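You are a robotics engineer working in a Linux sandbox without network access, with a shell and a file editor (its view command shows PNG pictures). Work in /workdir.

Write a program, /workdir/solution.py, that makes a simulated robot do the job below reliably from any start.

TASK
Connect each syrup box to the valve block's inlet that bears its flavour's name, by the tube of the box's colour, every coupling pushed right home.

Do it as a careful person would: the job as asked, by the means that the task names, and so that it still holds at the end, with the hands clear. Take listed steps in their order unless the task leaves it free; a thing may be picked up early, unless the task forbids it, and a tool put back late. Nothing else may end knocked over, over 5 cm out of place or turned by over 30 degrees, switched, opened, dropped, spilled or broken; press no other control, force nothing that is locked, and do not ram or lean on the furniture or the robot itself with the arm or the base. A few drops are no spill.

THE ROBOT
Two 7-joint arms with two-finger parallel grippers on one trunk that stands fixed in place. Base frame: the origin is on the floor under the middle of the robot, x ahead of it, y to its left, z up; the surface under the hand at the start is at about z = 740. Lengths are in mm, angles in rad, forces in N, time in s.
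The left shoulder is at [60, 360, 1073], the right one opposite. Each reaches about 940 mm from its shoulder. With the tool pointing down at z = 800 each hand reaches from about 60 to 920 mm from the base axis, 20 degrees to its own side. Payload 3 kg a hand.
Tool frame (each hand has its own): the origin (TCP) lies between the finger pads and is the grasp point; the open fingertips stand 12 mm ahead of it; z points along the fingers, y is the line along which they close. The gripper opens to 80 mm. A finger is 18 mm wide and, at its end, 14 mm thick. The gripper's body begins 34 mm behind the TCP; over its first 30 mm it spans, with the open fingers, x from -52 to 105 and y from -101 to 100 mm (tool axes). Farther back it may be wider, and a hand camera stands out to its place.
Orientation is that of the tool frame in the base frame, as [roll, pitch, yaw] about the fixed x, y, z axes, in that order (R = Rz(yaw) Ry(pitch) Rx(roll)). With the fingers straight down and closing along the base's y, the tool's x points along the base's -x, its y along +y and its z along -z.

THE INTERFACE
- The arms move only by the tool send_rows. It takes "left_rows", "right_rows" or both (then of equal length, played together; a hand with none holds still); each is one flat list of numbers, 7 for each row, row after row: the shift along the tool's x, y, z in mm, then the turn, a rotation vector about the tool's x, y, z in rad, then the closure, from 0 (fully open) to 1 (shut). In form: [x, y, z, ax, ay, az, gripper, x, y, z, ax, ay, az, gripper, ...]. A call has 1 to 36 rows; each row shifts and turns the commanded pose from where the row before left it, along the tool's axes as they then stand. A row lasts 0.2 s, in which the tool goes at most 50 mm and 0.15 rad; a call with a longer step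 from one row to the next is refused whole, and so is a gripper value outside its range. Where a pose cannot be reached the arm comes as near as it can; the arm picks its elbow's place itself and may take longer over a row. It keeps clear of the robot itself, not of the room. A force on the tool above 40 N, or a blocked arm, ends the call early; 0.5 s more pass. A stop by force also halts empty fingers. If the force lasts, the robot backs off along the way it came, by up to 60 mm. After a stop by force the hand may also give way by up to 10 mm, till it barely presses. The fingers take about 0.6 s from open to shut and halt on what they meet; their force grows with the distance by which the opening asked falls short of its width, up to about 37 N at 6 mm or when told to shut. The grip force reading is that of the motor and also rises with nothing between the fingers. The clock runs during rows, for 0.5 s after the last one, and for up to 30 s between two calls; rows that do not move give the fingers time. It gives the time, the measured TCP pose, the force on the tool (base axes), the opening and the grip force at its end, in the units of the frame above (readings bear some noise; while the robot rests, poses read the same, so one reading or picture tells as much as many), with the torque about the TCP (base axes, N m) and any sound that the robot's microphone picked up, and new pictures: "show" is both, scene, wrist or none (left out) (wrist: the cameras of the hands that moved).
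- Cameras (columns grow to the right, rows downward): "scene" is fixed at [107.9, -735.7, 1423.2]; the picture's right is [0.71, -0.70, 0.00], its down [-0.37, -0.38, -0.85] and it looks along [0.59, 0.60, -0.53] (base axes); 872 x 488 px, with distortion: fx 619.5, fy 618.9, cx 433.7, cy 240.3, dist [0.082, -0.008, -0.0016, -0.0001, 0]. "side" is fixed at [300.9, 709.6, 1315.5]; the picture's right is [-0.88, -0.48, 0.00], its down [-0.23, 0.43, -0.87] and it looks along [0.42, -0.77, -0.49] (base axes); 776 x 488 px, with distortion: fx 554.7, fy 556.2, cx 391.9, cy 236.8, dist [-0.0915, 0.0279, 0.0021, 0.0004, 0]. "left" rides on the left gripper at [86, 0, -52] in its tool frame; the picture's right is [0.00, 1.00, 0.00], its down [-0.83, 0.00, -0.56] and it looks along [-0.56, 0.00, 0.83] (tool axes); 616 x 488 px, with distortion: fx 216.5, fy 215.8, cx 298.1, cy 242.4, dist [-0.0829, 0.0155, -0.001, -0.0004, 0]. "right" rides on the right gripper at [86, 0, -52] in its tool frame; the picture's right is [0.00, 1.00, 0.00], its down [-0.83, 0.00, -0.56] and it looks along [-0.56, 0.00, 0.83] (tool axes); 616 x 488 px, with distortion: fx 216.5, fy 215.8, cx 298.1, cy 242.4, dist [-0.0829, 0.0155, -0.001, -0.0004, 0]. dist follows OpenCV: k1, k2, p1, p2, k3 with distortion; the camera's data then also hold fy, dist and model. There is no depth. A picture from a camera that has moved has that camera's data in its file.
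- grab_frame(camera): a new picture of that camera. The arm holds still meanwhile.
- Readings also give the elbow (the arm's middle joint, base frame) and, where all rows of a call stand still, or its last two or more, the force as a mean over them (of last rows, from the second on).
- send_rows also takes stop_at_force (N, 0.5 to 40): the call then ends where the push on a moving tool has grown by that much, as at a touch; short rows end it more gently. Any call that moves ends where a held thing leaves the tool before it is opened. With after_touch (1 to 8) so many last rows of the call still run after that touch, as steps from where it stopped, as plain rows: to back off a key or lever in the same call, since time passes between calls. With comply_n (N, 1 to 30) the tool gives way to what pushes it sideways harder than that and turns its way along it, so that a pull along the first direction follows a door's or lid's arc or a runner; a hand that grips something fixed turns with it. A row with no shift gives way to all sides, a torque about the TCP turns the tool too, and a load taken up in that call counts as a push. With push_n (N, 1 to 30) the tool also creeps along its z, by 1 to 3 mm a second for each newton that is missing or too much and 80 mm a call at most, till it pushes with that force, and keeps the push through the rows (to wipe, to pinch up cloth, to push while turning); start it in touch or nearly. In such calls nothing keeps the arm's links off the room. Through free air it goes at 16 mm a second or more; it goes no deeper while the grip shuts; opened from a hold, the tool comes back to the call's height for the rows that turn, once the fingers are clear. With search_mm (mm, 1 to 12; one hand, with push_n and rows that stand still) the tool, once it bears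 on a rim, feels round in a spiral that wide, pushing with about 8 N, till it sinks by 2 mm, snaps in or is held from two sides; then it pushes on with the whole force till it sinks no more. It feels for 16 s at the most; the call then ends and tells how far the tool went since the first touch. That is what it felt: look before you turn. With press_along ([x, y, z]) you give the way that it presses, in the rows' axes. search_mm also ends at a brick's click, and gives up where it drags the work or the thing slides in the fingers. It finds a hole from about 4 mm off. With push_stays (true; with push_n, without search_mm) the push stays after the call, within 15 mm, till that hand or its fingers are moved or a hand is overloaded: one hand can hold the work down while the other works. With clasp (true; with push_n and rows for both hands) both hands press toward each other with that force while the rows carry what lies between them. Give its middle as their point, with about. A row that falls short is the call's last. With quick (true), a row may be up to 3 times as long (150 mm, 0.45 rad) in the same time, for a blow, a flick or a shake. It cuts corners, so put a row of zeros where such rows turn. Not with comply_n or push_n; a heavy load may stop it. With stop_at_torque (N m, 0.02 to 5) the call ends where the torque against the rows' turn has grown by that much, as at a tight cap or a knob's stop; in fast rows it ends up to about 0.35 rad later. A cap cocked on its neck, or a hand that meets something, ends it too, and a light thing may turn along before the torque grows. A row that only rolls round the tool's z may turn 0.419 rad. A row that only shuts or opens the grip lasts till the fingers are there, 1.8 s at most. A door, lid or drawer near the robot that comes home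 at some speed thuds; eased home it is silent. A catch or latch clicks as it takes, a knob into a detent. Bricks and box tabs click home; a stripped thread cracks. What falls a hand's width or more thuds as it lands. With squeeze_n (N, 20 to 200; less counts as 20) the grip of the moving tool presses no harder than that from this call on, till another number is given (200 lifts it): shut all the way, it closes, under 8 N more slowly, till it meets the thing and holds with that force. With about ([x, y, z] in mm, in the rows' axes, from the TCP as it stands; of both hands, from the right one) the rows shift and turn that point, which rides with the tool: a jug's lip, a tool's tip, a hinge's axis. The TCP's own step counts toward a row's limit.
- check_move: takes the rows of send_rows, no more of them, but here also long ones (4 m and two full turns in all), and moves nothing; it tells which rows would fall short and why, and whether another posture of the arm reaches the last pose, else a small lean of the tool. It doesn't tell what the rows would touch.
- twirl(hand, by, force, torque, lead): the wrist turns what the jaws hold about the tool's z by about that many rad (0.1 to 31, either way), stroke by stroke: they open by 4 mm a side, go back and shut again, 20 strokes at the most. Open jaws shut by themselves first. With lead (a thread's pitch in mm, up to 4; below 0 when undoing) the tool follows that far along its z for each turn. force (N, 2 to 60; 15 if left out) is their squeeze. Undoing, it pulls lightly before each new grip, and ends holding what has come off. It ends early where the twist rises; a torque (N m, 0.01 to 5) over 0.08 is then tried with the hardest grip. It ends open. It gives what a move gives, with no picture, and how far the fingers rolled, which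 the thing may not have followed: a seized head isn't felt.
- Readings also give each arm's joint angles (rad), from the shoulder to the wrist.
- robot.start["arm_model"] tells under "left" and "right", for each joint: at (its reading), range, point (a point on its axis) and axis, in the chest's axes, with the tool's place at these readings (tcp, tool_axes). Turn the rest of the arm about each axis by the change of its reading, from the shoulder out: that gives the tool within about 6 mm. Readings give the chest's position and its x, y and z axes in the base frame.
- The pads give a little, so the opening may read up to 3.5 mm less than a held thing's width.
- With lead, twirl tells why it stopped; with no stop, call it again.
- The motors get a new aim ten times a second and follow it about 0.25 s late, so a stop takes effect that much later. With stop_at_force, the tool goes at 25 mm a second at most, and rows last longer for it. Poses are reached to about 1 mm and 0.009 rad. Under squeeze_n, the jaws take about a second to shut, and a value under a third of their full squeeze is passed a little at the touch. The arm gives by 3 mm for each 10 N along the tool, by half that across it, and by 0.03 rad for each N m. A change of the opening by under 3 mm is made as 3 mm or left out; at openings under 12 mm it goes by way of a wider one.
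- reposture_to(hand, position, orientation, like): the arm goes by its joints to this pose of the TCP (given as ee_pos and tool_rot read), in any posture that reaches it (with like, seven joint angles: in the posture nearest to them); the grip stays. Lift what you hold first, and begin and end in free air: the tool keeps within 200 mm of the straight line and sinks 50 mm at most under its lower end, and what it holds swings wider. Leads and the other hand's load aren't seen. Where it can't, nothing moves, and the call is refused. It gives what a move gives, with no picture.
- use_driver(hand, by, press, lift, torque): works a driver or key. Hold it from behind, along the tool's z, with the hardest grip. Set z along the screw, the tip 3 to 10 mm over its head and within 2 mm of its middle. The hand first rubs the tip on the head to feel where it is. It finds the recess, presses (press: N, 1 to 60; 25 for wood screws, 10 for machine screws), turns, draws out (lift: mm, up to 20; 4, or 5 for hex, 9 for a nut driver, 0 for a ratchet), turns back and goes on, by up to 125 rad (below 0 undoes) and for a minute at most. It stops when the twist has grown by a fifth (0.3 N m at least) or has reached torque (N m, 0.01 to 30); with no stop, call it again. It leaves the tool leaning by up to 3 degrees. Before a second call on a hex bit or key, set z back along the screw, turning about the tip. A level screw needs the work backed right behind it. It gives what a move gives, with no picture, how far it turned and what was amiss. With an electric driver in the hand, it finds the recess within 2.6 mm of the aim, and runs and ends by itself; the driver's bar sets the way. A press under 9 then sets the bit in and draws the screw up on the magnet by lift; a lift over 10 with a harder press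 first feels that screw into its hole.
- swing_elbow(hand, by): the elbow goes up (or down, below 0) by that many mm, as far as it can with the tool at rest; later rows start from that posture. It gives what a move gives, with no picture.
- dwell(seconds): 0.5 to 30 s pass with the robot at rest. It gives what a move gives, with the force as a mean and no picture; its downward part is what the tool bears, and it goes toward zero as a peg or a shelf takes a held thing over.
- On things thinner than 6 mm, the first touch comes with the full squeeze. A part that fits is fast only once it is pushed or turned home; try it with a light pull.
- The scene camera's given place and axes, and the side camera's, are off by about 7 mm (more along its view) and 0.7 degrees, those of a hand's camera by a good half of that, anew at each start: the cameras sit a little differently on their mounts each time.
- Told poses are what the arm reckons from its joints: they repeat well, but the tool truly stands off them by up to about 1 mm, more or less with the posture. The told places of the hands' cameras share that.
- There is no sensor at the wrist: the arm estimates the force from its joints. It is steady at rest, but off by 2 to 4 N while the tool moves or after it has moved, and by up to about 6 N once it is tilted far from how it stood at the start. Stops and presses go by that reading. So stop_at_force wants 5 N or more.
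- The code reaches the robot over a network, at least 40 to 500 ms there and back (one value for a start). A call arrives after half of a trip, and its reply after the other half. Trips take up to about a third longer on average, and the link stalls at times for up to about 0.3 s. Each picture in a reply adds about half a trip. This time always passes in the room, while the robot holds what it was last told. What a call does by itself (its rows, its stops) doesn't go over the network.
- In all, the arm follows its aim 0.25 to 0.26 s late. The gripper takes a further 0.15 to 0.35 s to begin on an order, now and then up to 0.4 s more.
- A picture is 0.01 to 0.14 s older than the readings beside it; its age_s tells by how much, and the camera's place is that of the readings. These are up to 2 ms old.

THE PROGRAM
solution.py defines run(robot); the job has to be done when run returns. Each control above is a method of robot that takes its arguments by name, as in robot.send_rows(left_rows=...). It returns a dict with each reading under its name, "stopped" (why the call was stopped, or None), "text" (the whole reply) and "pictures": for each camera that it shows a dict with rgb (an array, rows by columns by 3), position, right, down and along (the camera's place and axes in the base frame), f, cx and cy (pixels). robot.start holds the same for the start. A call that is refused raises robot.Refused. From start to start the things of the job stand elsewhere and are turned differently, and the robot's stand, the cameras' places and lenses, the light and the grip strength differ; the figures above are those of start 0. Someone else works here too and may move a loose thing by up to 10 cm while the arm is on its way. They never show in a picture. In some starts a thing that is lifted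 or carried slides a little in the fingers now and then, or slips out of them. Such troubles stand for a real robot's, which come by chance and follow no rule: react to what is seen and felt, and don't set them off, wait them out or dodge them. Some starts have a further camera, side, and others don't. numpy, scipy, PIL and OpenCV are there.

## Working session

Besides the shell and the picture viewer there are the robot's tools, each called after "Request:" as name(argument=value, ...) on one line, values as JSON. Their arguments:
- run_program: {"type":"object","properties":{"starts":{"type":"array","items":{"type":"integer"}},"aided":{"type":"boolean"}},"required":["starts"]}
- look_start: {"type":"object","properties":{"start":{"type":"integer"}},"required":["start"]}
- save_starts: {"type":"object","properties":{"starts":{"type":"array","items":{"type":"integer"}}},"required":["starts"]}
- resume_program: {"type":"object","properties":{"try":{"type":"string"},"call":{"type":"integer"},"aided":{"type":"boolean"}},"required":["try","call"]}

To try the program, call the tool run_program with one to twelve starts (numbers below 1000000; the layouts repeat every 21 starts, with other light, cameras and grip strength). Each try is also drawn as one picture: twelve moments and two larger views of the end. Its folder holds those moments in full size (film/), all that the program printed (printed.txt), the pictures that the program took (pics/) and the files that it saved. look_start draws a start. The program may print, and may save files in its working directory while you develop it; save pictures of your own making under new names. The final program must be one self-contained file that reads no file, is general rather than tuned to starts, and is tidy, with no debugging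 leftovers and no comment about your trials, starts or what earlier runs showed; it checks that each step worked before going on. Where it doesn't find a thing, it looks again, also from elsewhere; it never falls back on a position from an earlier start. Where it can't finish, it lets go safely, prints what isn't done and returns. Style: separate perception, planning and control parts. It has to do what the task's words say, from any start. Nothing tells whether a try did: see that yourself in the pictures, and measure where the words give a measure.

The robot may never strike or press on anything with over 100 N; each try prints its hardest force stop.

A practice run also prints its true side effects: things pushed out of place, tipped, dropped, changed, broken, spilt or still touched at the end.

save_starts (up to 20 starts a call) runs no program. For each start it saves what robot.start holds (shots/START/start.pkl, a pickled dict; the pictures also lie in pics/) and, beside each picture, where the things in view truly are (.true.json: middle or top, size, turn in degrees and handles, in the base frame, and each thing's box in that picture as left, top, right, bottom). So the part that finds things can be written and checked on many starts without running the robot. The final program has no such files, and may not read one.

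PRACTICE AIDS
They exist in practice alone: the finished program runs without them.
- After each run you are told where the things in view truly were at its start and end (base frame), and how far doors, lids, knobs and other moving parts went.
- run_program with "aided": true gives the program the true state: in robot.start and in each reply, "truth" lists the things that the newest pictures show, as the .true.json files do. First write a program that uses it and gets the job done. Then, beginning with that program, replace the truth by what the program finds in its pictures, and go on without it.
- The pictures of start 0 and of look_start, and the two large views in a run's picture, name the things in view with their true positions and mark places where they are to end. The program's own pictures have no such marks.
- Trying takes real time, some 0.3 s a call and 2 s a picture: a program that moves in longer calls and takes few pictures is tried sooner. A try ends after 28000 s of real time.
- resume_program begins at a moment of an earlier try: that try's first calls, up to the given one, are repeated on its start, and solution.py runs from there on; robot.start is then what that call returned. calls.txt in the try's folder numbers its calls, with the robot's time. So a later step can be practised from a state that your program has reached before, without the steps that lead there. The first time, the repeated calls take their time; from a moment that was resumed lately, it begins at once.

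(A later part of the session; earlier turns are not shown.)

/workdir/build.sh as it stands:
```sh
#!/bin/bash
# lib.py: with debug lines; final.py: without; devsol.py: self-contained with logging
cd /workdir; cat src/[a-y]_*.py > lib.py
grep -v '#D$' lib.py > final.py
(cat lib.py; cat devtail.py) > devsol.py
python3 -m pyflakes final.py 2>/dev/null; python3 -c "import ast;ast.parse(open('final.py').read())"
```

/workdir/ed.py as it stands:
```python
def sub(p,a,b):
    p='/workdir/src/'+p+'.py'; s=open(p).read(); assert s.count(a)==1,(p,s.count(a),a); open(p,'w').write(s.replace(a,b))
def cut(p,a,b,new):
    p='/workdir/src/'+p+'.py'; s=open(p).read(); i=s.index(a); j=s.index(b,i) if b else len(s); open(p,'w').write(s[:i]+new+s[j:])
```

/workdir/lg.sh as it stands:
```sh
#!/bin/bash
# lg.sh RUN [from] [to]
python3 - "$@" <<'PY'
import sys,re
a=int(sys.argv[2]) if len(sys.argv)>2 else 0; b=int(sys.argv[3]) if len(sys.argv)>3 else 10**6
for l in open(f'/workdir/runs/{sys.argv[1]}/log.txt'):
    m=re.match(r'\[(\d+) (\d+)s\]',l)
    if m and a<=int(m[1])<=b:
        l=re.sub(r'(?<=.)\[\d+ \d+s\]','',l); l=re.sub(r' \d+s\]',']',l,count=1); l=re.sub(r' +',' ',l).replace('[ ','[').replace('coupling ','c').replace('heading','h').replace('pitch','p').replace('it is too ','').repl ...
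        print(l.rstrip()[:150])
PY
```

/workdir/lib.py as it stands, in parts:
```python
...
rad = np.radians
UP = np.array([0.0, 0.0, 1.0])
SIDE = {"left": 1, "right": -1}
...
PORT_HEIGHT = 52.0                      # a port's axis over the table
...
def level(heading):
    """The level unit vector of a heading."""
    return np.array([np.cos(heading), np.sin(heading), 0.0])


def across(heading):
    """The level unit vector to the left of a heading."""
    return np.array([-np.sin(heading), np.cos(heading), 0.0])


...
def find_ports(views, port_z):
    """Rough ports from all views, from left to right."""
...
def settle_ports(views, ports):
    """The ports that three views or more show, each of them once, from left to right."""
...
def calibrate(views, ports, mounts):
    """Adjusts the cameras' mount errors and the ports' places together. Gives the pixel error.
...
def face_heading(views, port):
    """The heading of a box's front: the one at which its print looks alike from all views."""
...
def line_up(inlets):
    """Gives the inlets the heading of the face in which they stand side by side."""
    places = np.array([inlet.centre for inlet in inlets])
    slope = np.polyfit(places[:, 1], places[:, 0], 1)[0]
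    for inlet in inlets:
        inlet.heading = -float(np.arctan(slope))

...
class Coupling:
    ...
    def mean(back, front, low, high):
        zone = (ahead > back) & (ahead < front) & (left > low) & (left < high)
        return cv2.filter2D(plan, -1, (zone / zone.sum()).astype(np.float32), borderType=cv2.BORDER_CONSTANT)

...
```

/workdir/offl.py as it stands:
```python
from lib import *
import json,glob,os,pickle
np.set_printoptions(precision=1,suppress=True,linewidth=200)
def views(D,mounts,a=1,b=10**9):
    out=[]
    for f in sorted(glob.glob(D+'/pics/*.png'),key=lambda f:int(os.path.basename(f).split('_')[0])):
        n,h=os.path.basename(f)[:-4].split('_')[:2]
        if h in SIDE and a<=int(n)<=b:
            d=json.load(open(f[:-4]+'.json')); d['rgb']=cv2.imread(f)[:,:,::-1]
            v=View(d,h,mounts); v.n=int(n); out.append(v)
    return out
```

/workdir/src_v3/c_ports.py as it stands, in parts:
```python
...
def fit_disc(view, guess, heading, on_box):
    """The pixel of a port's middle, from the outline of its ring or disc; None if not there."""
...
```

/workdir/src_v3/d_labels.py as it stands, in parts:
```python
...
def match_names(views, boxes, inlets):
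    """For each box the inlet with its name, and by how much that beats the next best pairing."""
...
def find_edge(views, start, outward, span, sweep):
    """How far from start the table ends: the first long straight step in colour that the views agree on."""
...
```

View /workdir/view/b.jpg

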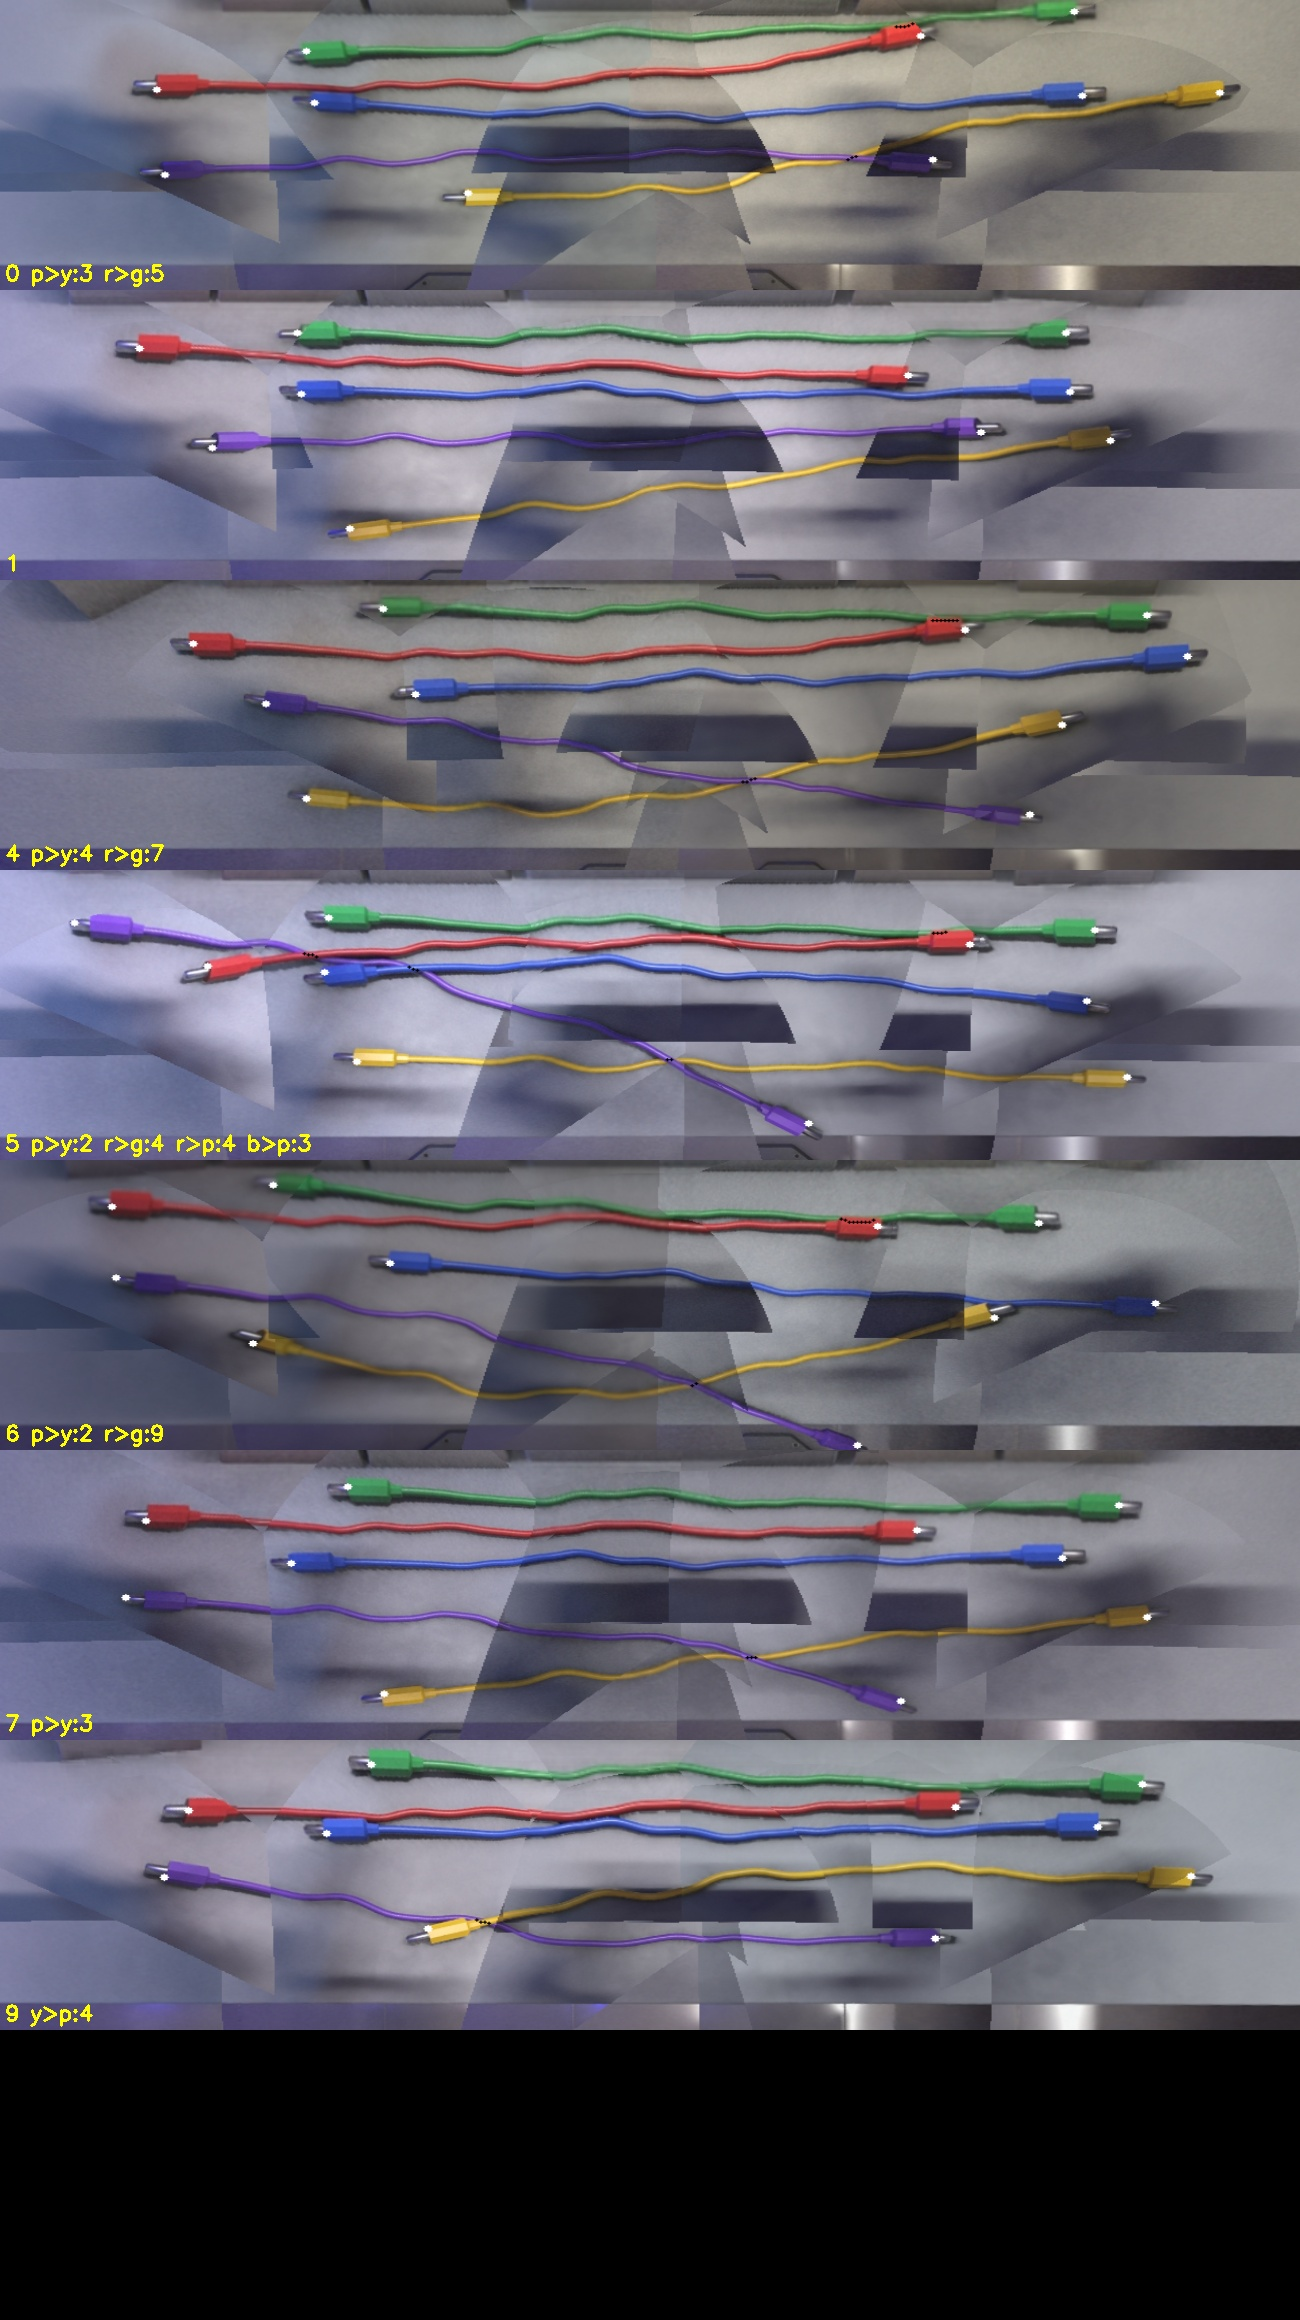

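View /workdir/view/a.jpg

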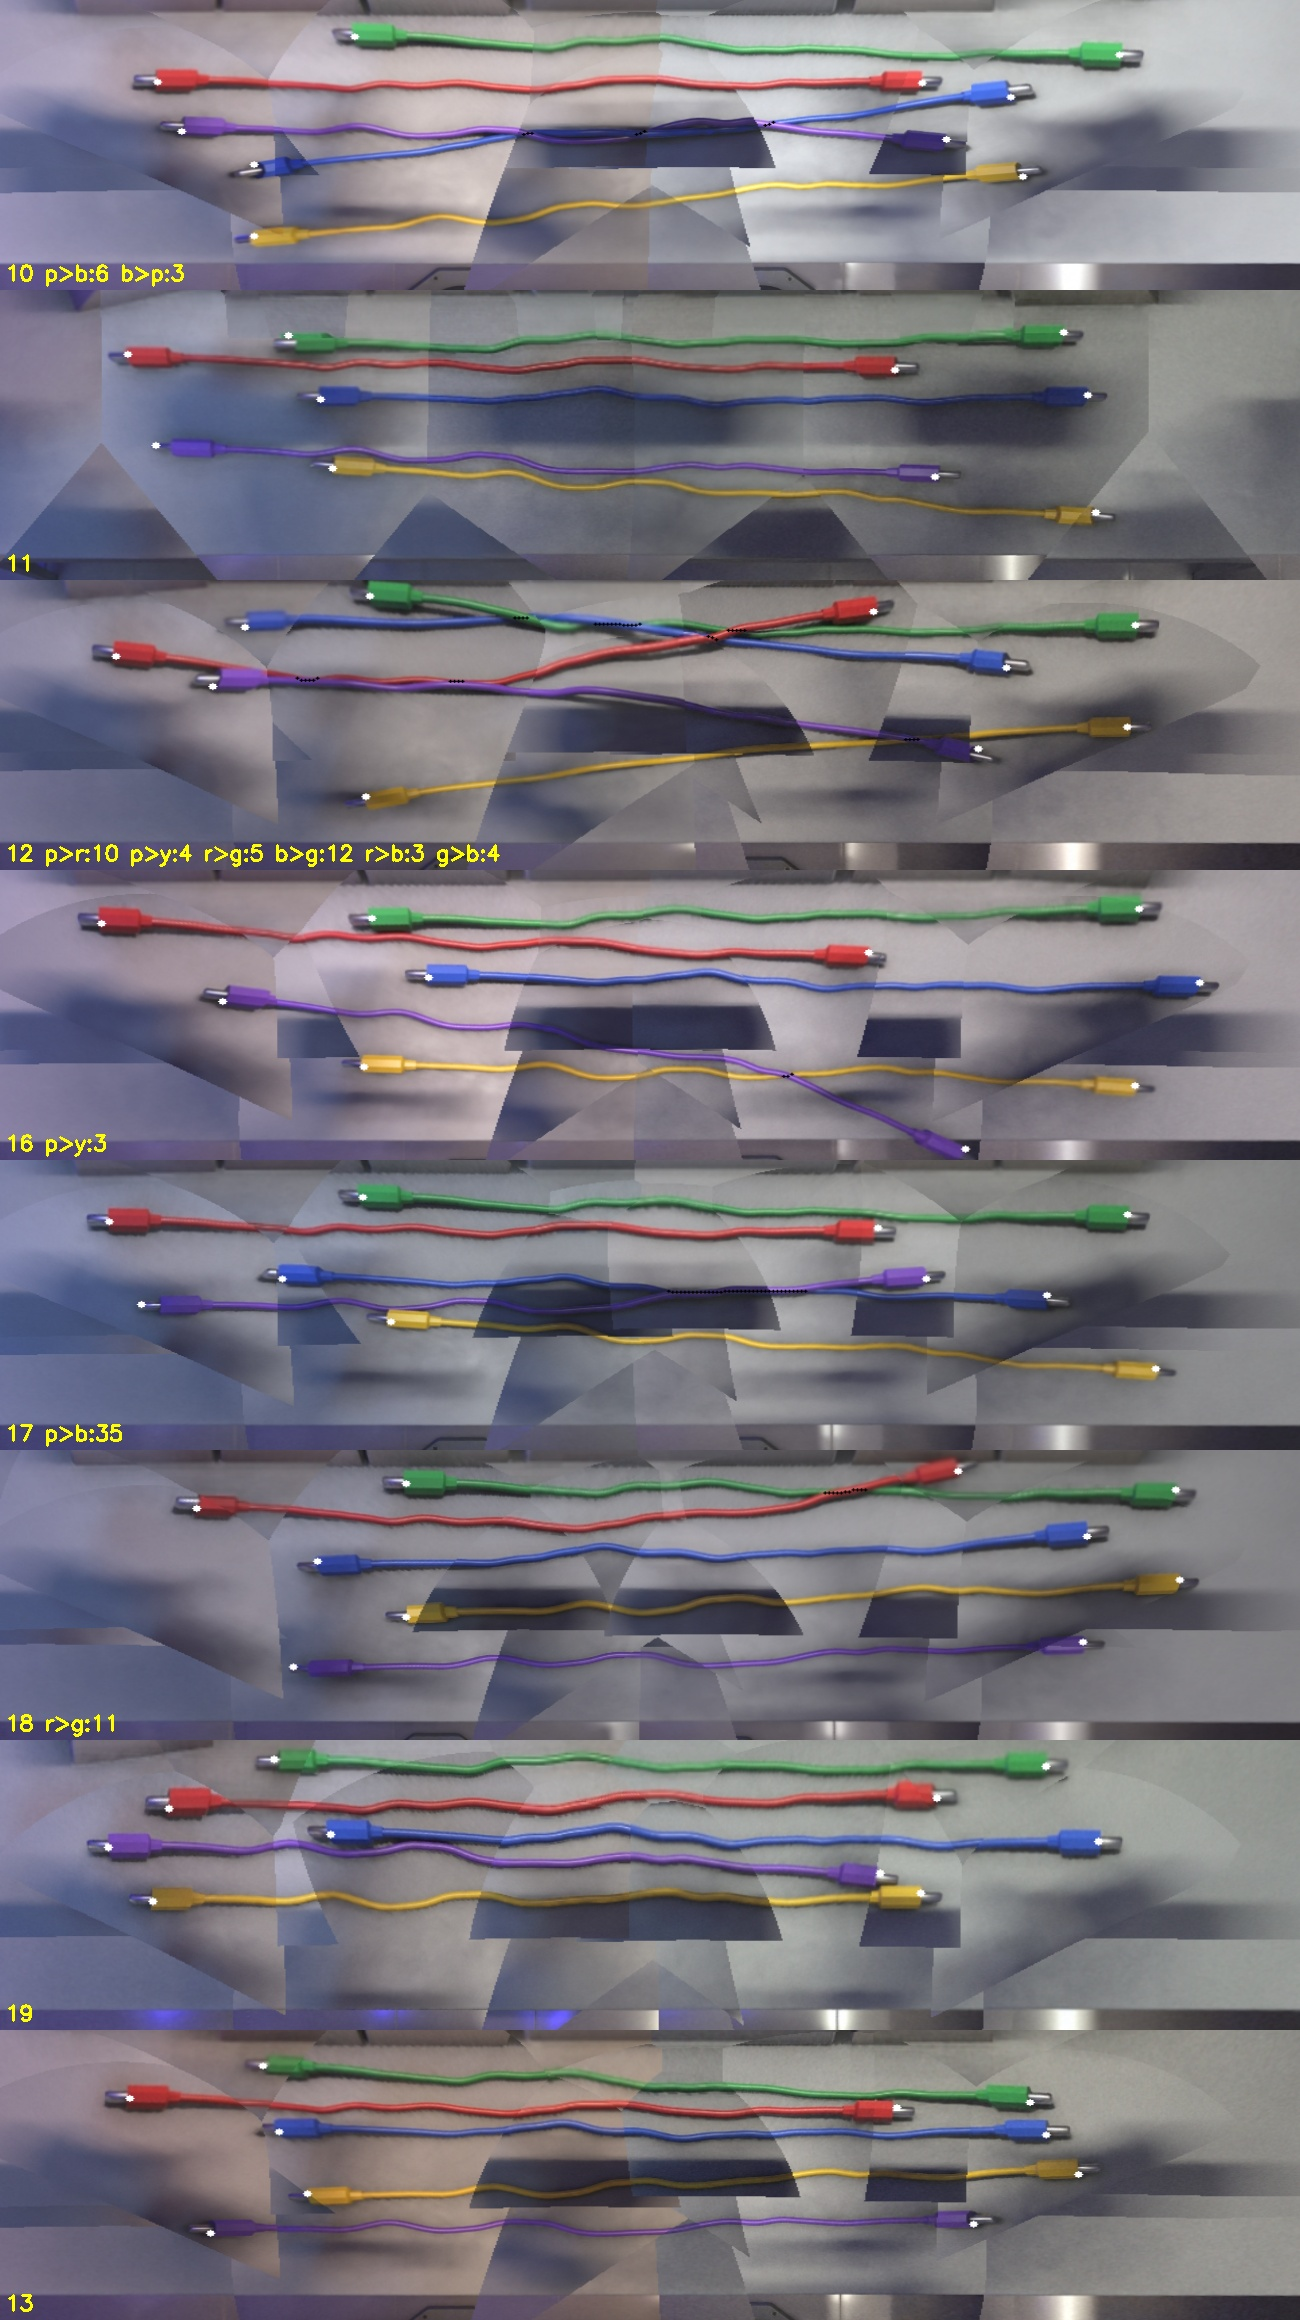

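```bash
cd /workdir; for r in 5 6 9 52 55 58 61 63 70; do echo "== $r: $(./lg.sh 030_start$r | sed -n 2p | cut -c1-24) $(./lg.sh 030_start$r | grep -B40 -A8 -m1 found | grep "c2 at\|found" | tail -5 | sed 's/found.*/PLUG/; s/ p 0//; s/ 74[0-9. ]*\]/]/; s/\[[0-9]*\] //; s/c2 at //' | tr '\n' '|')"; done; grep -n "MISHAP" runs/030_start{55,63}/log.txt | cut -c1-120; ./lg.sh 030_start55 385 420 | head -20
```

```text
== 5: [24] [794.9 -48.6 793 ]  [754.4 198.5], h 87: near the row|[656.9 200.2], h 102: None|PLUG|[720.3 -230.8 751 ], h -51: None|PLUG|
== 6: [24] [795.6 -0.2 792.6]  [776.1 288.5], h 78: near the row|[662 286.5], h 107: None|PLUG|[729.9 -177.9], h -43: None|PLUG|
== 9: [24] [795.4 -50.7 792.9] [648 174.3], h 99: None|PLUG|[731.9 -237.5], h -63: near the row|[641.8 -242.1], h -64: None|PLUG|
== 52: [24] [794.9 -49.3 792.5] [767 178], h 85: near the row|[641.8 239.1], h 107: None|PLUG|[755.9 -215.6], h -55: near the row|[632.6 -219.9], h -63: None|
== 55: [24] [794.8 -99.7 792.3] [668.2 164.1], h 106: near the row|[667.3 210.9], h 100: None|PLUG|[747.3 -268.4], h -36: near the row|[646 -303.8], h -63: no room fingers|
== 58: [24] [794.2 -49.8 792.3] [753.6 163.4], h 88: near the row|[670.8 177.1], h 97: None|PLUG|[737.9 -220.4], h -41: near the row|[734.2 -227.8], h -40: None|
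== 61: [24] [795.3 -99.5 792.2] [751.3 185.9], h 87: near the row|[659.1 186.5], h 104: None|PLUG|[745.4 -267.9], h -45: near the row|[640.5 -279.1], h -57: no room fingers|
== 63: [24] [794.6 -100.1 792.5 [670.6 164.4], h 98: None|PLUG|[764.6 -274.1], h -35: near the row|[694.4 -326.1], h -66: no room fingers|[671.3 -330.6], h -75: None|
== 70: [24] [795.7 -49.2 793 ]  [662.5 197.9], h 104: None|PLUG|[747.6 -232.5], h -37: near the row|[673.4 -252.1], h -59: None|PLUG|
runs/030_start55/log.txt:12:[60 167s] MISHAP the tube slipped out of the fingers
runs/030_start55/log.txt:87:[399 1004s] MISHAP the coupling is not where it was expected
runs/030_start55/log.txt:111:[521 1354s] MISHAP the coupling is not where it was expected
runs/030_start63/log.txt:95:[434 1322s] MISHAP the coupling did not snap into the port
[391] found 10.3 off [-0 -0.6 -0.3] 11.5/-7 12.5/-12 15.6/-6! 15.9/-10 15.9/-1 True
[394] peek [741 -101 843] r698,424,9 r719,-124,8 y471,-64,-278 p611,-36,9 p624,-584,9
[394] saved
[399] MISHAP the cis not where it was expected
[413] == tube 1
[420] grip [0.3 0.6 -0.3] [1.4 -0.6 1.7] 14.7
```

```bash
cd /workdir; for r in 55 58 70 6 63; do echo "== $r"; ./lg.sh 030_start$r | grep "peek" | python3 -c "
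import sys,re
L=[l.split() for l in sys.stdin]
for i in range(0,len(L)-2,3):
    a,b,c=L[i:i+3]
    held=[w[0] for w in a[5:] if int(w.split(',')[2])>400]
    k=held[0] if held else '?'
    f=lambda l:' '.join(w for w in l[5:] if w[0]==k)
    print(a[0],f(a),'|',f(b),'|',f(c))
"; done; ./lg.sh 030_start63 400 436 | grep found
```

```text
== 55
[299] b663,-542,106 b670,-420,593 | b657,-573,9 b670,-53,125 | b650,-505,9
[376] y645,264,593 y634,386,109 | y643,-104,127 y511,34,-310 | y471,-64,-278
[431] y669,265,590 y667,388,106 | y670,-104,125 y660,416,9 | y640,332,9
[498] p640,-595,108 p645,-472,592 | p829,-570,9 p645,-103,126 | p800,-543,9
[594] r669,347,592 r668,469,108 | r670,-21,125 r660,499,9 | r638,417,9
== 58
[225] b664,-493,109 b668,-370,593 | b663,-520,9 b670,-1,127 | b654,-456,9
[293] y644,312,591 y643,434,107 | y642,-57,126 y627,463,9 | y611,381,9
[359] p641,-546,107 p643,-424,592 | p644,-572,9 p644,-53,127 | p633,-528,9
[420] r669,396,592 r666,518,108 | r669,29,124 r656,549,9 | r637,467,9
== 70
[262] b683,-499,108 b669,-371,592 | b667,-524,9 b667,-3,126 | b654,-450,9
[338] p644,-543,107 p645,-422,591 | p635,-573,9 p645,-53,126 | p625,-527,9
[409] y646,314,592 y642,435,108 | y642,-56,126 y645,464,9 | y621,377,9
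[477] r671,397,589 r667,524,102 | r671,31,123 r747,544,9 | r706,462,9
== 6
[203] b670,-450,108 b659,-321,591 | b637,-471,9 b659,49,126 | b638,-402,9
[288] y641,363,591 y628,484,107 | y642,-8,126 y624,511,9 | y605,425,9
[370] p650,-495,106 p641,-373,591 | p657,-526,9 p644,-6,124 | p644,-478,9
[439] r667,447,592 r668,571,109 | r667,76,128 r664,595,9 | r641,517,9
== 63
[242] b667,-542,108 b670,-419,592 | b665,-568,9 b667,-49,127 | b664,-507,9
[321] y644,263,590 y642,385,106 | y647,-106,125 y644,414,9 | y622,331,9
[403] p638,-584,98 p645,-469,592 | p636,-618,9 p644,-98,127 | p645,-469,592 p639,-598,113
[473]  |  | 
[425] found 6.7 off [0 4.8 -4.9] 7.0/-8 7.3/-9 7.4/-7 8.2/-11 8.7/-12 9.3/-14 10.1/-13 11.3/-13 13.2/-13 15.5/-11 False
[434] found 24.1 off [-0 -7.5 1.1] False
```

```bash
cd /workdir; cat > t_surv.py <<'E'
from offl import *
import sys,lib
for run,cnts in (('032_start41',(20,36,52)),('030_start67',(20,36,52))):
    for n in cnts:
        mounts={h:np.zeros(6) for h in SIDE}
        vs=[v for v in views('runs/'+run,mounts) if v.n>0]
        vs=vs[:n]
        ports = find_ports(vs, 792.)
        info=[len(ports)]
        for _ in range(2):
            calibrate(vs, ports, mounts); ports = settle_ports(vs, ports)
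            boxes, inlets = ([port for port in ports if port.on_box == kind] for kind in (True, False)); info.append((len(boxes),len(inlets)))
            if len(boxes)!=len(inlets): break
            line_up(inlets)
            for box in boxes: box.heading = face_heading(vs, box)
        else:
            error = calibrate(vs, ports, mounts); partners, margin = match_names(vs, boxes, inlets); info+= [round(error,3),round(margin,3)]
            foot=np.mean([i.centre for i in inlets],0)-PORT_HEIGHT*UP
            info+=[find_edge(vs, foot, -level(0.0), (120, 450), (-300, 300)),find_edge(vs, foot, across(0.0), (boxes[0].centre[1] - foot[1] + 60, 900), (30, 200)),find_edge(vs, foot, -across(0.0), (foot[1] - boxes[-1].centre[1] + 60, 900), (-200, -30))]
        print(run,n,info,[(p.centre[:2].round().tolist(),round(np.degrees(p.heading))) for p in boxes])
E
python3 t_surv.py; cat src/d_labels.py | sed -n 1,75p
```

```text
032_start41 20 [13, (4, 5)] [([795.0, 140.0], 0), ([795.0, 30.0], 0), ([795.0, -330.0], 0), ([795.0, -440.0], 0)]
032_start41 36 [14, (4, 5)] [([795.0, 140.0], 0), ([795.0, 30.0], 0), ([795.0, -330.0], 0), ([795.0, -440.0], 0)]
032_start41 52 [14, (5, 5), (5, 5), 0.047, np.float64(1.328), 250.0, 636.9851710401354, 557.8608179489146] [([799.0, 255.0], 29), ([795.0, 140.0], 0), ([795.0, 30.0], 0), ([795.0, -330.0], 0), ([795.0, -440.0], 0)]
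030_start67 20 [12, (4, 5)] [([795.0, 339.0], 0), ([795.0, 229.0], 0), ([794.0, -131.0], 0), ([787.0, -250.0], 0)]
030_start67 36 [13, (4, 5)] [([795.0, 339.0], 0), ([795.0, 229.0], 0), ([794.0, -131.0], 0), ([787.0, -251.0], 0)]
030_start67 52 [15, (5, 5), (5, 5), 0.056, np.float64(1.464), 252.0, 636.8143799419809, 557.4568137107278] [([789.0, 448.0], 31), ([795.0, 339.0], 0), ([795.0, 229.0], 0), ([794.0, -131.0], 0), ([787.0, -250.0], 0)]

# ---------------------------------------------------------------------------------------------
# Perception: colours, names and the table's edges
# ---------------------------------------------------------------------------------------------

def chroma(rgb):
    """Colour without brightness, as a complex number whose angle is the hue."""
    red, green, blue = np.moveaxis(np.log(rgb + 12.0), -1, 0)
    return (red - green) / np.sqrt(2) + 1j * (red + green - 2 * blue) / np.sqrt(6)


def box_colour(views, port):
    """The colour of the ring round a box's port, against the box's white."""
    nearest = sorted((view for view, _ in sightings(views, port)), key=lambda view: view.distance(port.centre))
    ring, white = np.mean([chroma(np.median(view.sample(port.centre + circle([15.3, 22.0], 24, port.heading)), axis=0))
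                           for view in nearest[:3]], axis=0)
    return ring - white


def name_image(view, port):
    """The name over a port, cut to its ink and brought to one size, and its width over its height."""
    half, low, high = (46.0, 83.5, 115.5) if port.on_box else (20.5, 19.0, 41.0)
    grid = face_grid(port.centre, port.heading, np.linspace(-half, half, 200), np.linspace(low, high, 80))
    if not view.sees(grid).all():
        return None
    ink = view.sample(grid, grey(view.rgb))
    ink = np.abs(ink - np.median(np.r_[ink[:3], ink[-3:]]))
    ink = np.clip(ink / np.percentile(ink, 92), 0, 1)
    rows = np.flatnonzero(ink.mean(1) > 0.55 * np.percentile(ink.mean(1), 75))
    columns = np.flatnonzero(ink[rows[0]:rows[-1] + 1].max(0) > 0.6)
    if len(columns) < 40:
        return None
    word = cv2.resize(ink[rows[0]:rows[-1] + 1, columns[0]:columns[-1] + 1], (96, 32), interpolation=cv2.INTER_AREA)
    shape = (np.ptp(columns) * 2 * half / 200) / (np.ptp(rows) * (high - low) / 80)
    return cv2.GaussianBlur(word, (0, 0), 1.8 if port.on_box else 0.8), shape


def match_names(views, boxes, inlets):
    """For each box the inlet with its name, and by how much that beats the next best pairing."""
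    def images(port):
        nearest = sorted(facing_views(views, port, 0.7), key=lambda view: view.distance(port.centre))
        return [image for image in (name_image(view, port) for view in nearest) if image is not None][:4]

    def likeness(on_box, on_inlet):
        overlap = cv2.matchTemplate(on_box[0], on_inlet[0][2:-2, 3:-3], cv2.TM_CCOEFF_NORMED).max()
        return overlap - 0.5 * abs(np.log(on_box[1] / on_inlet[1]))

    inlet_images = [images(inlet) for inlet in inlets]
    table = np.array([[max((likeness(a, b) for a in box_images for b in candidates), default=0.0)
                       for candidates in inlet_images] for box_images in map(images, boxes)])
    rows, columns = linear_sum_assignment(table, maximize=True)
    rivals = []
    for row, column in zip(rows, columns):
        barred = table.copy()
        barred[row, column] = -10
        rivals.append(barred[linear_sum_assignment(barred, maximize=True)].sum())
    return [inlets[column] for column in columns], table[rows, columns].sum() - max(rivals)


def find_edge(views, start, outward, span, sweep):
    """How far from start the table ends: the first long straight step in colour that the views agree on."""
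    steps = np.arange(*span, 2.0)
    grid = start + steps[:, None, None] * outward + np.linspace(*sweep, 40)[:, None] * np.cross(UP, outward)
    strengths = []
    for view in views:
        shades = ndimage.median_filter(np.log(view.sample(grid) + 12.0), (15, 1, 1))
        jump = np.linalg.norm(np.median(np.roll(shades, 3, 0) - np.roll(shades, -3, 0), axis=1), axis=-1)
        usable = ndimage.minimum_filter1d(view.sees(grid).mean(1) > 0.7, 7, mode="constant")
        strengths.append(np.where(usable, jump, np.nan))
    strength = np.array([np.median(column[~np.isnan(column)]) if (~np.isnan(column)).sum() > 1 else 0.0
                         for column in np.transpose(strengths)])
    if strength.max() < 0.12:
        return None
    first = np.argmax(strength > max(0.12, 0.45 * strength.max()))
    return float(steps[first + strength[first:first + 6].argmax()])
```

```bash
cd /workdir; sed -n 5,150p src/c_ports.py
```

```text
@dataclass(eq=False)
class Port:
    centre: np.ndarray          # the middle of the hole, on the face
    on_box: bool
    heading: float = 0.0        # the way in which a coupling goes in
    plugged: bool = False

    @property
    def way_in(self):
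        return level(self.heading)


def circle(radii, count, heading=0.0):
    """Offsets on an upright face, as an array of angles by radii by 3."""
    angles = np.arange(count) * 2 * np.pi / count
    spokes = np.cos(angles)[:, None] * across(heading) + np.sin(angles)[:, None] * UP
    return spokes[:, None, :] * np.asarray(radii, float)[None, :, None]


def spot_discs(view, port_z, x_range, y_range):
    """Rough places of dark discs of a port's size, at a port's height, in one view."""
    xs, ys = np.arange(*x_range, 2.0), np.arange(*y_range, 2.0)
    grid = np.stack([*np.meshgrid(xs, ys, indexing="ij"), np.full((len(xs), len(ys)), port_z)], -1)
    points = grid[:, :, None, None, :] + circle([8.0, 10.5, 20.5], 12)
    shades = view.sample(points, grey(view.rgb))
    contrast = np.sort(shades[..., 2] - shades[..., :2].max(-1), axis=-1)
    score = np.where(view.sees(points[..., 2, :]).all(-1), contrast[..., 1], 0.0)
    score = ndimage.gaussian_filter(score, 1.0)
    peaks = (score == ndimage.maximum_filter(score, (21, 13))) & (score > 0.06)
    return list(grid[peaks])


def fit_disc(view, guess, heading, on_box):
    """The pixel of a port's middle, from the outline of its ring or disc; None if not there."""
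    radius = RING_RADIUS if on_box else INLET_RADIUS
    count, centre = 48, np.array(guess, float)
    angles = np.arange(count) * 2 * np.pi / count
    model = np.column_stack([np.cos(angles), np.sin(angles), np.ones(count),
                             np.cos(2 * angles), np.sin(2 * angles)])
    for reach in (5.0, 4.0, 3.0, 3.0):
        radii = radius + np.arange(-reach, reach + 0.1, 0.25)
        points = centre + circle(radii, count, heading)
        shades = np.log(view.sample(points) + 8.0)
        slope = ndimage.gaussian_filter1d(shades, 2.5, axis=1, order=1, mode="nearest")
        slope = slope[np.arange(count), :, shades.min(1).argmin(-1)] if on_box else slope.mean(-1)
        best = slope.argmax(1)
        near = np.abs(np.arange(len(radii)) - best[:, None]) <= 4
        weight = np.maximum(slope - 0.5 * slope.max(1, keepdims=True), 0) * near + 1e-12
        edge = (weight * radii).sum(1) / weight.sum(1)
        usable = view.sees(points[:, -1]) & (slope.max(1) > 0.004)
        if usable.mean() < 0.8:
            return None
        trust = usable.astype(float)
        for _ in range(5):
            fit = np.linalg.lstsq(model * trust[:, None], edge * trust, rcond=None)[0]
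            miss = edge - model @ fit
            trust = usable / np.sqrt(1 + (miss / 0.4) ** 2)
        centre = centre + fit[0] * across(heading) + fit[1] * UP
    round_enough = (usable & (np.abs(miss) < 0.6)).mean() > 0.72 and np.hypot(*fit[3:]) < 2.5
    if not round_enough or abs(fit[2] - radius) > 0.14 * radius or np.hypot(*fit[:2]) > 0.5:
        return None
    return view.project(centre), centre


def is_ringed(view, centre):
    """Whether a disc is more coloured toward its rim, as a box's port is."""
    inner, rim = np.log(np.median(view.sample(centre + circle([8.5, 15.3], 24)), axis=0) + 8.0)
    return np.ptp(rim - inner) > 0.35


def find_ports(views, port_z):
    """Rough ports from all views, from left to right."""
    groups = []
    for view in views:
        eye = view.pose()[0]
        for spot in spot_discs(view, port_z, (eye[0] + 100, eye[0] + 350), (eye[1] - 250, eye[1] + 250)):
            on_box = bool(is_ringed(view, spot))
            found = fit_disc(view, spot, 0.0, on_box)
            if found is None:
                continue
            place = eye + (found[1] - eye) * (port_z - eye[2]) / (found[1][2] - eye[2])
            for kind, places in groups:
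                if kind == on_box and (np.abs(places[0] - place)[:2] < (35, 40 if on_box else 20)).all():
                    places.append(place)
                    break
            else:
                groups.append((on_box, [place]))
    ports = [Port(np.median(places, axis=0), kind) for kind, places in groups]
    return sorted(ports, key=lambda port: -port.centre[1])


def sightings(views, port):
    """The (view, pixel) pairs in which a port is found near where it is expected."""
    pairs = []
    for view in views:
        if unit(port.centre - view.pose()[0]) @ port.way_in > 0.45 and view.distance(port.centre) < 400:
            found = fit_disc(view, port.centre, port.heading, port.on_box)
            if found is not None:
                pairs.append((view, found[0]))
    return pairs


def settle_ports(views, ports):
    """The ports that three views or more show, each of them once, from left to right."""
    kept = []
    for count, port in sorted(((len(sightings(views, port)), port) for port in ports), key=lambda pair: -pair[0]):
        if count > 2 and all(np.linalg.norm(port.centre - other.centre) > 30 for other in kept):
            kept.append(port)
    return sorted(kept, key=lambda port: -port.centre[1])


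def calibrate(views, ports, mounts):
    """Adjusts the cameras' mount errors and the ports' places together. Gives the pixel error.

    The unknowns are six for each mount, three for each port, and three for each view's own shift.
    """
    hands = sorted(mounts)
    seen = [(view, pixel, np.r_[6 * hands.index(view.hand) + np.arange(6), 12 + 3 * i + np.arange(3),
                                12 + 3 * (len(ports) + views.index(view)) + np.arange(3)])
            for i, port in enumerate(ports) for view, pixel in sightings(views, port)]
    expected = np.r_[np.zeros(12), np.ravel([port.centre for port in ports]), np.zeros(3 * len(views))]
    spread = np.r_[[4, 4, 4, 0.008, 0.008, 0.008] * 2, [30] * 3 * len(ports), [0.35] * 3 * len(views)]
    heights = np.eye(len(expected))[14:12 + 3 * len(ports):3]
    evenness = (heights - heights.mean(0)) / 0.3
    x = np.r_[np.ravel([mounts[hand] for hand in hands]), expected[12:]]
    for tolerance in (20.0, 4.0, 1.5, 0.8, 0.5, 0.4, 0.4):
        rows, misses, errors = [np.diag(1 / spread), evenness], [(x - expected) / spread, evenness @ x], []
        for view, pixel, index in seen:
            nudges = 1e-3 * spread[index]
            trials = np.array([view.project(t[6:9] - t[9:], t[:6]) for t in [x[index], *(x[index] + np.diag(nudges))]])
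            errors.append(np.linalg.norm(trials[0] - pixel))
            weight = 5.0 / np.sqrt(1 + (errors[-1] / tolerance) ** 4)
            rows.append(np.zeros((2, len(x))))
            rows[-1][:, index] = weight * (trials[1:] - trials[0]).T / nudges
            misses.append(weight * (trials[0] - pixel))
        x = x - spread * np.linalg.lstsq(np.vstack(rows) * spread, np.concatenate(misses), rcond=None)[0]
    for i, hand in enumerate(hands):
        mounts[hand] = x[6 * i:6 * i + 6]
    for i, port in enumerate(ports):
        port.centre = x[12 + 3 * i:15 + 3 * i]
    return float(np.median(errors)) if errors else np.inf


def triangulate(pairs, guess):
    """The point that fits (view, pixel) pairs, and its largest miss in pixels."""
```

```bash
cd /workdir; sed -n 150,191p src/c_ports.py; python3 - <<'E'
from ed import *
sub('c_ports','''            found = fit_disc(view, spot, 0.0, on_box)
            if found is None:''','''            fits = (fit_disc(view, spot, heading, on_box) for heading in (BOX_TURNS if on_box else [0.0]))
            found = next(filter(None, fits), None)
            if found is None:''')
sub('c_ports','''    kept = []
    for count, port in sorted(((len(sightings(views, port)), port) for port in ports), key=lambda pair: -pair[0]):
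''','''    kept = []
    for port in ports:
        if port.on_box and len(sightings(views, port)) < 4:
            port.heading = max(BOX_TURNS, key=lambda heading: len(sightings(views, Port(port.centre, True, heading))))
    for count, port in sorted(((len(sightings(views, port)), port) for port in ports), key=lambda pair: -pair[0]):
''')
sub('c_ports','''@dataclass(eq=False)
class Port:''','''BOX_TURNS = rad([0, 18, -18, 34, -34])


@dataclass(eq=False)
class Port:''')
E
./build.sh; sed -i 's/(20,36,52)/(20,)/g' t_surv.py; time python3 t_surv.py
```

```text
    """The point that fits (view, pixel) pairs, and its largest miss in pixels."""
    fit = least_squares(lambda point: np.concatenate([view.project(point) - pixel for view, pixel in pairs]), guess)
    return fit.x, float(np.abs(fit.fun).max())


def at_height(view, pixel, guess):
    """The point at the height of guess that a pixel shows."""
    fit = least_squares(lambda xy: view.project([*xy, guess[2]]) - pixel, guess[:2])
    return np.array([*fit.x, guess[2]])


def facing_views(views, port, least):
    return [view for view in views if view.distance(port.centre) < 380
            and unit(port.centre - view.pose()[0]) @ port.way_in > least]


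def face_heading(views, port):
    """The heading of a box's front: the one at which its print looks alike from all views."""
    views = facing_views(views, port, 0.4)
    shades = [grey(view.rgb) for view in views]

    def likeness(heading, step):
        grid = face_grid(port.centre, heading, np.arange(-48.0, 49, step), np.arange(20.0, 144, step))
        prints = np.array([view.sample(grid, shade) for view, shade in zip(views, shades)])
        prints = ndimage.gaussian_filter(prints, (0, 1, 1)) - ndimage.gaussian_filter(prints, (0, 4, 4))
        masks = np.array([ndimage.minimum_filter(view.sees(grid), 7).ravel() for view in views], float)
        prints = prints.reshape(masks.shape) * masks
        power = prints ** 2 @ masks.T
        return np.triu(masks @ masks.T * (prints @ prints.T) / np.sqrt(power * power.T + 1e-9), 1).sum()

    best = port.heading
    for span, turn, step in ((44, 4.0, 2.0), (3, 0.5, 1.0)):
        best = max(best + rad(np.arange(-span, span + 0.1, turn)), key=lambda heading: likeness(heading, step))
    return float(best)


def line_up(inlets):
    """Gives the inlets the heading of the face in which they stand side by side."""
    places = np.array([inlet.centre for inlet in inlets])
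    slope = np.polyfit(places[:, 1], places[:, 0], 1)[0]
    for inlet in inlets:
        inlet.heading = -float(np.arctan(slope))
032_start41 20 [13, (5, 5), (5, 5), 0.048, np.float64(1.417), 254.0, 639.0840706369801, 560.0253107630674] [([799.0, 255.0], 29), ([795.0, 140.0], 0), ([795.0, 30.0], 0), ([795.0, -330.0], 0), ([795.0, -440.0], 0)]
030_start67 20 [12, (5, 5), (5, 5), 0.057, np.float64(1.511), 252.0, 636.7099345535424, 559.4975081217476] [([789.0, 448.0], 31), ([795.0, 339.0], 0), ([795.0, 229.0], 0), ([794.0, -131.0], 0), ([787.0, -250.0], 0)]
real	0m35.565s
user	0m34.853s
sys	0m2.046s
```

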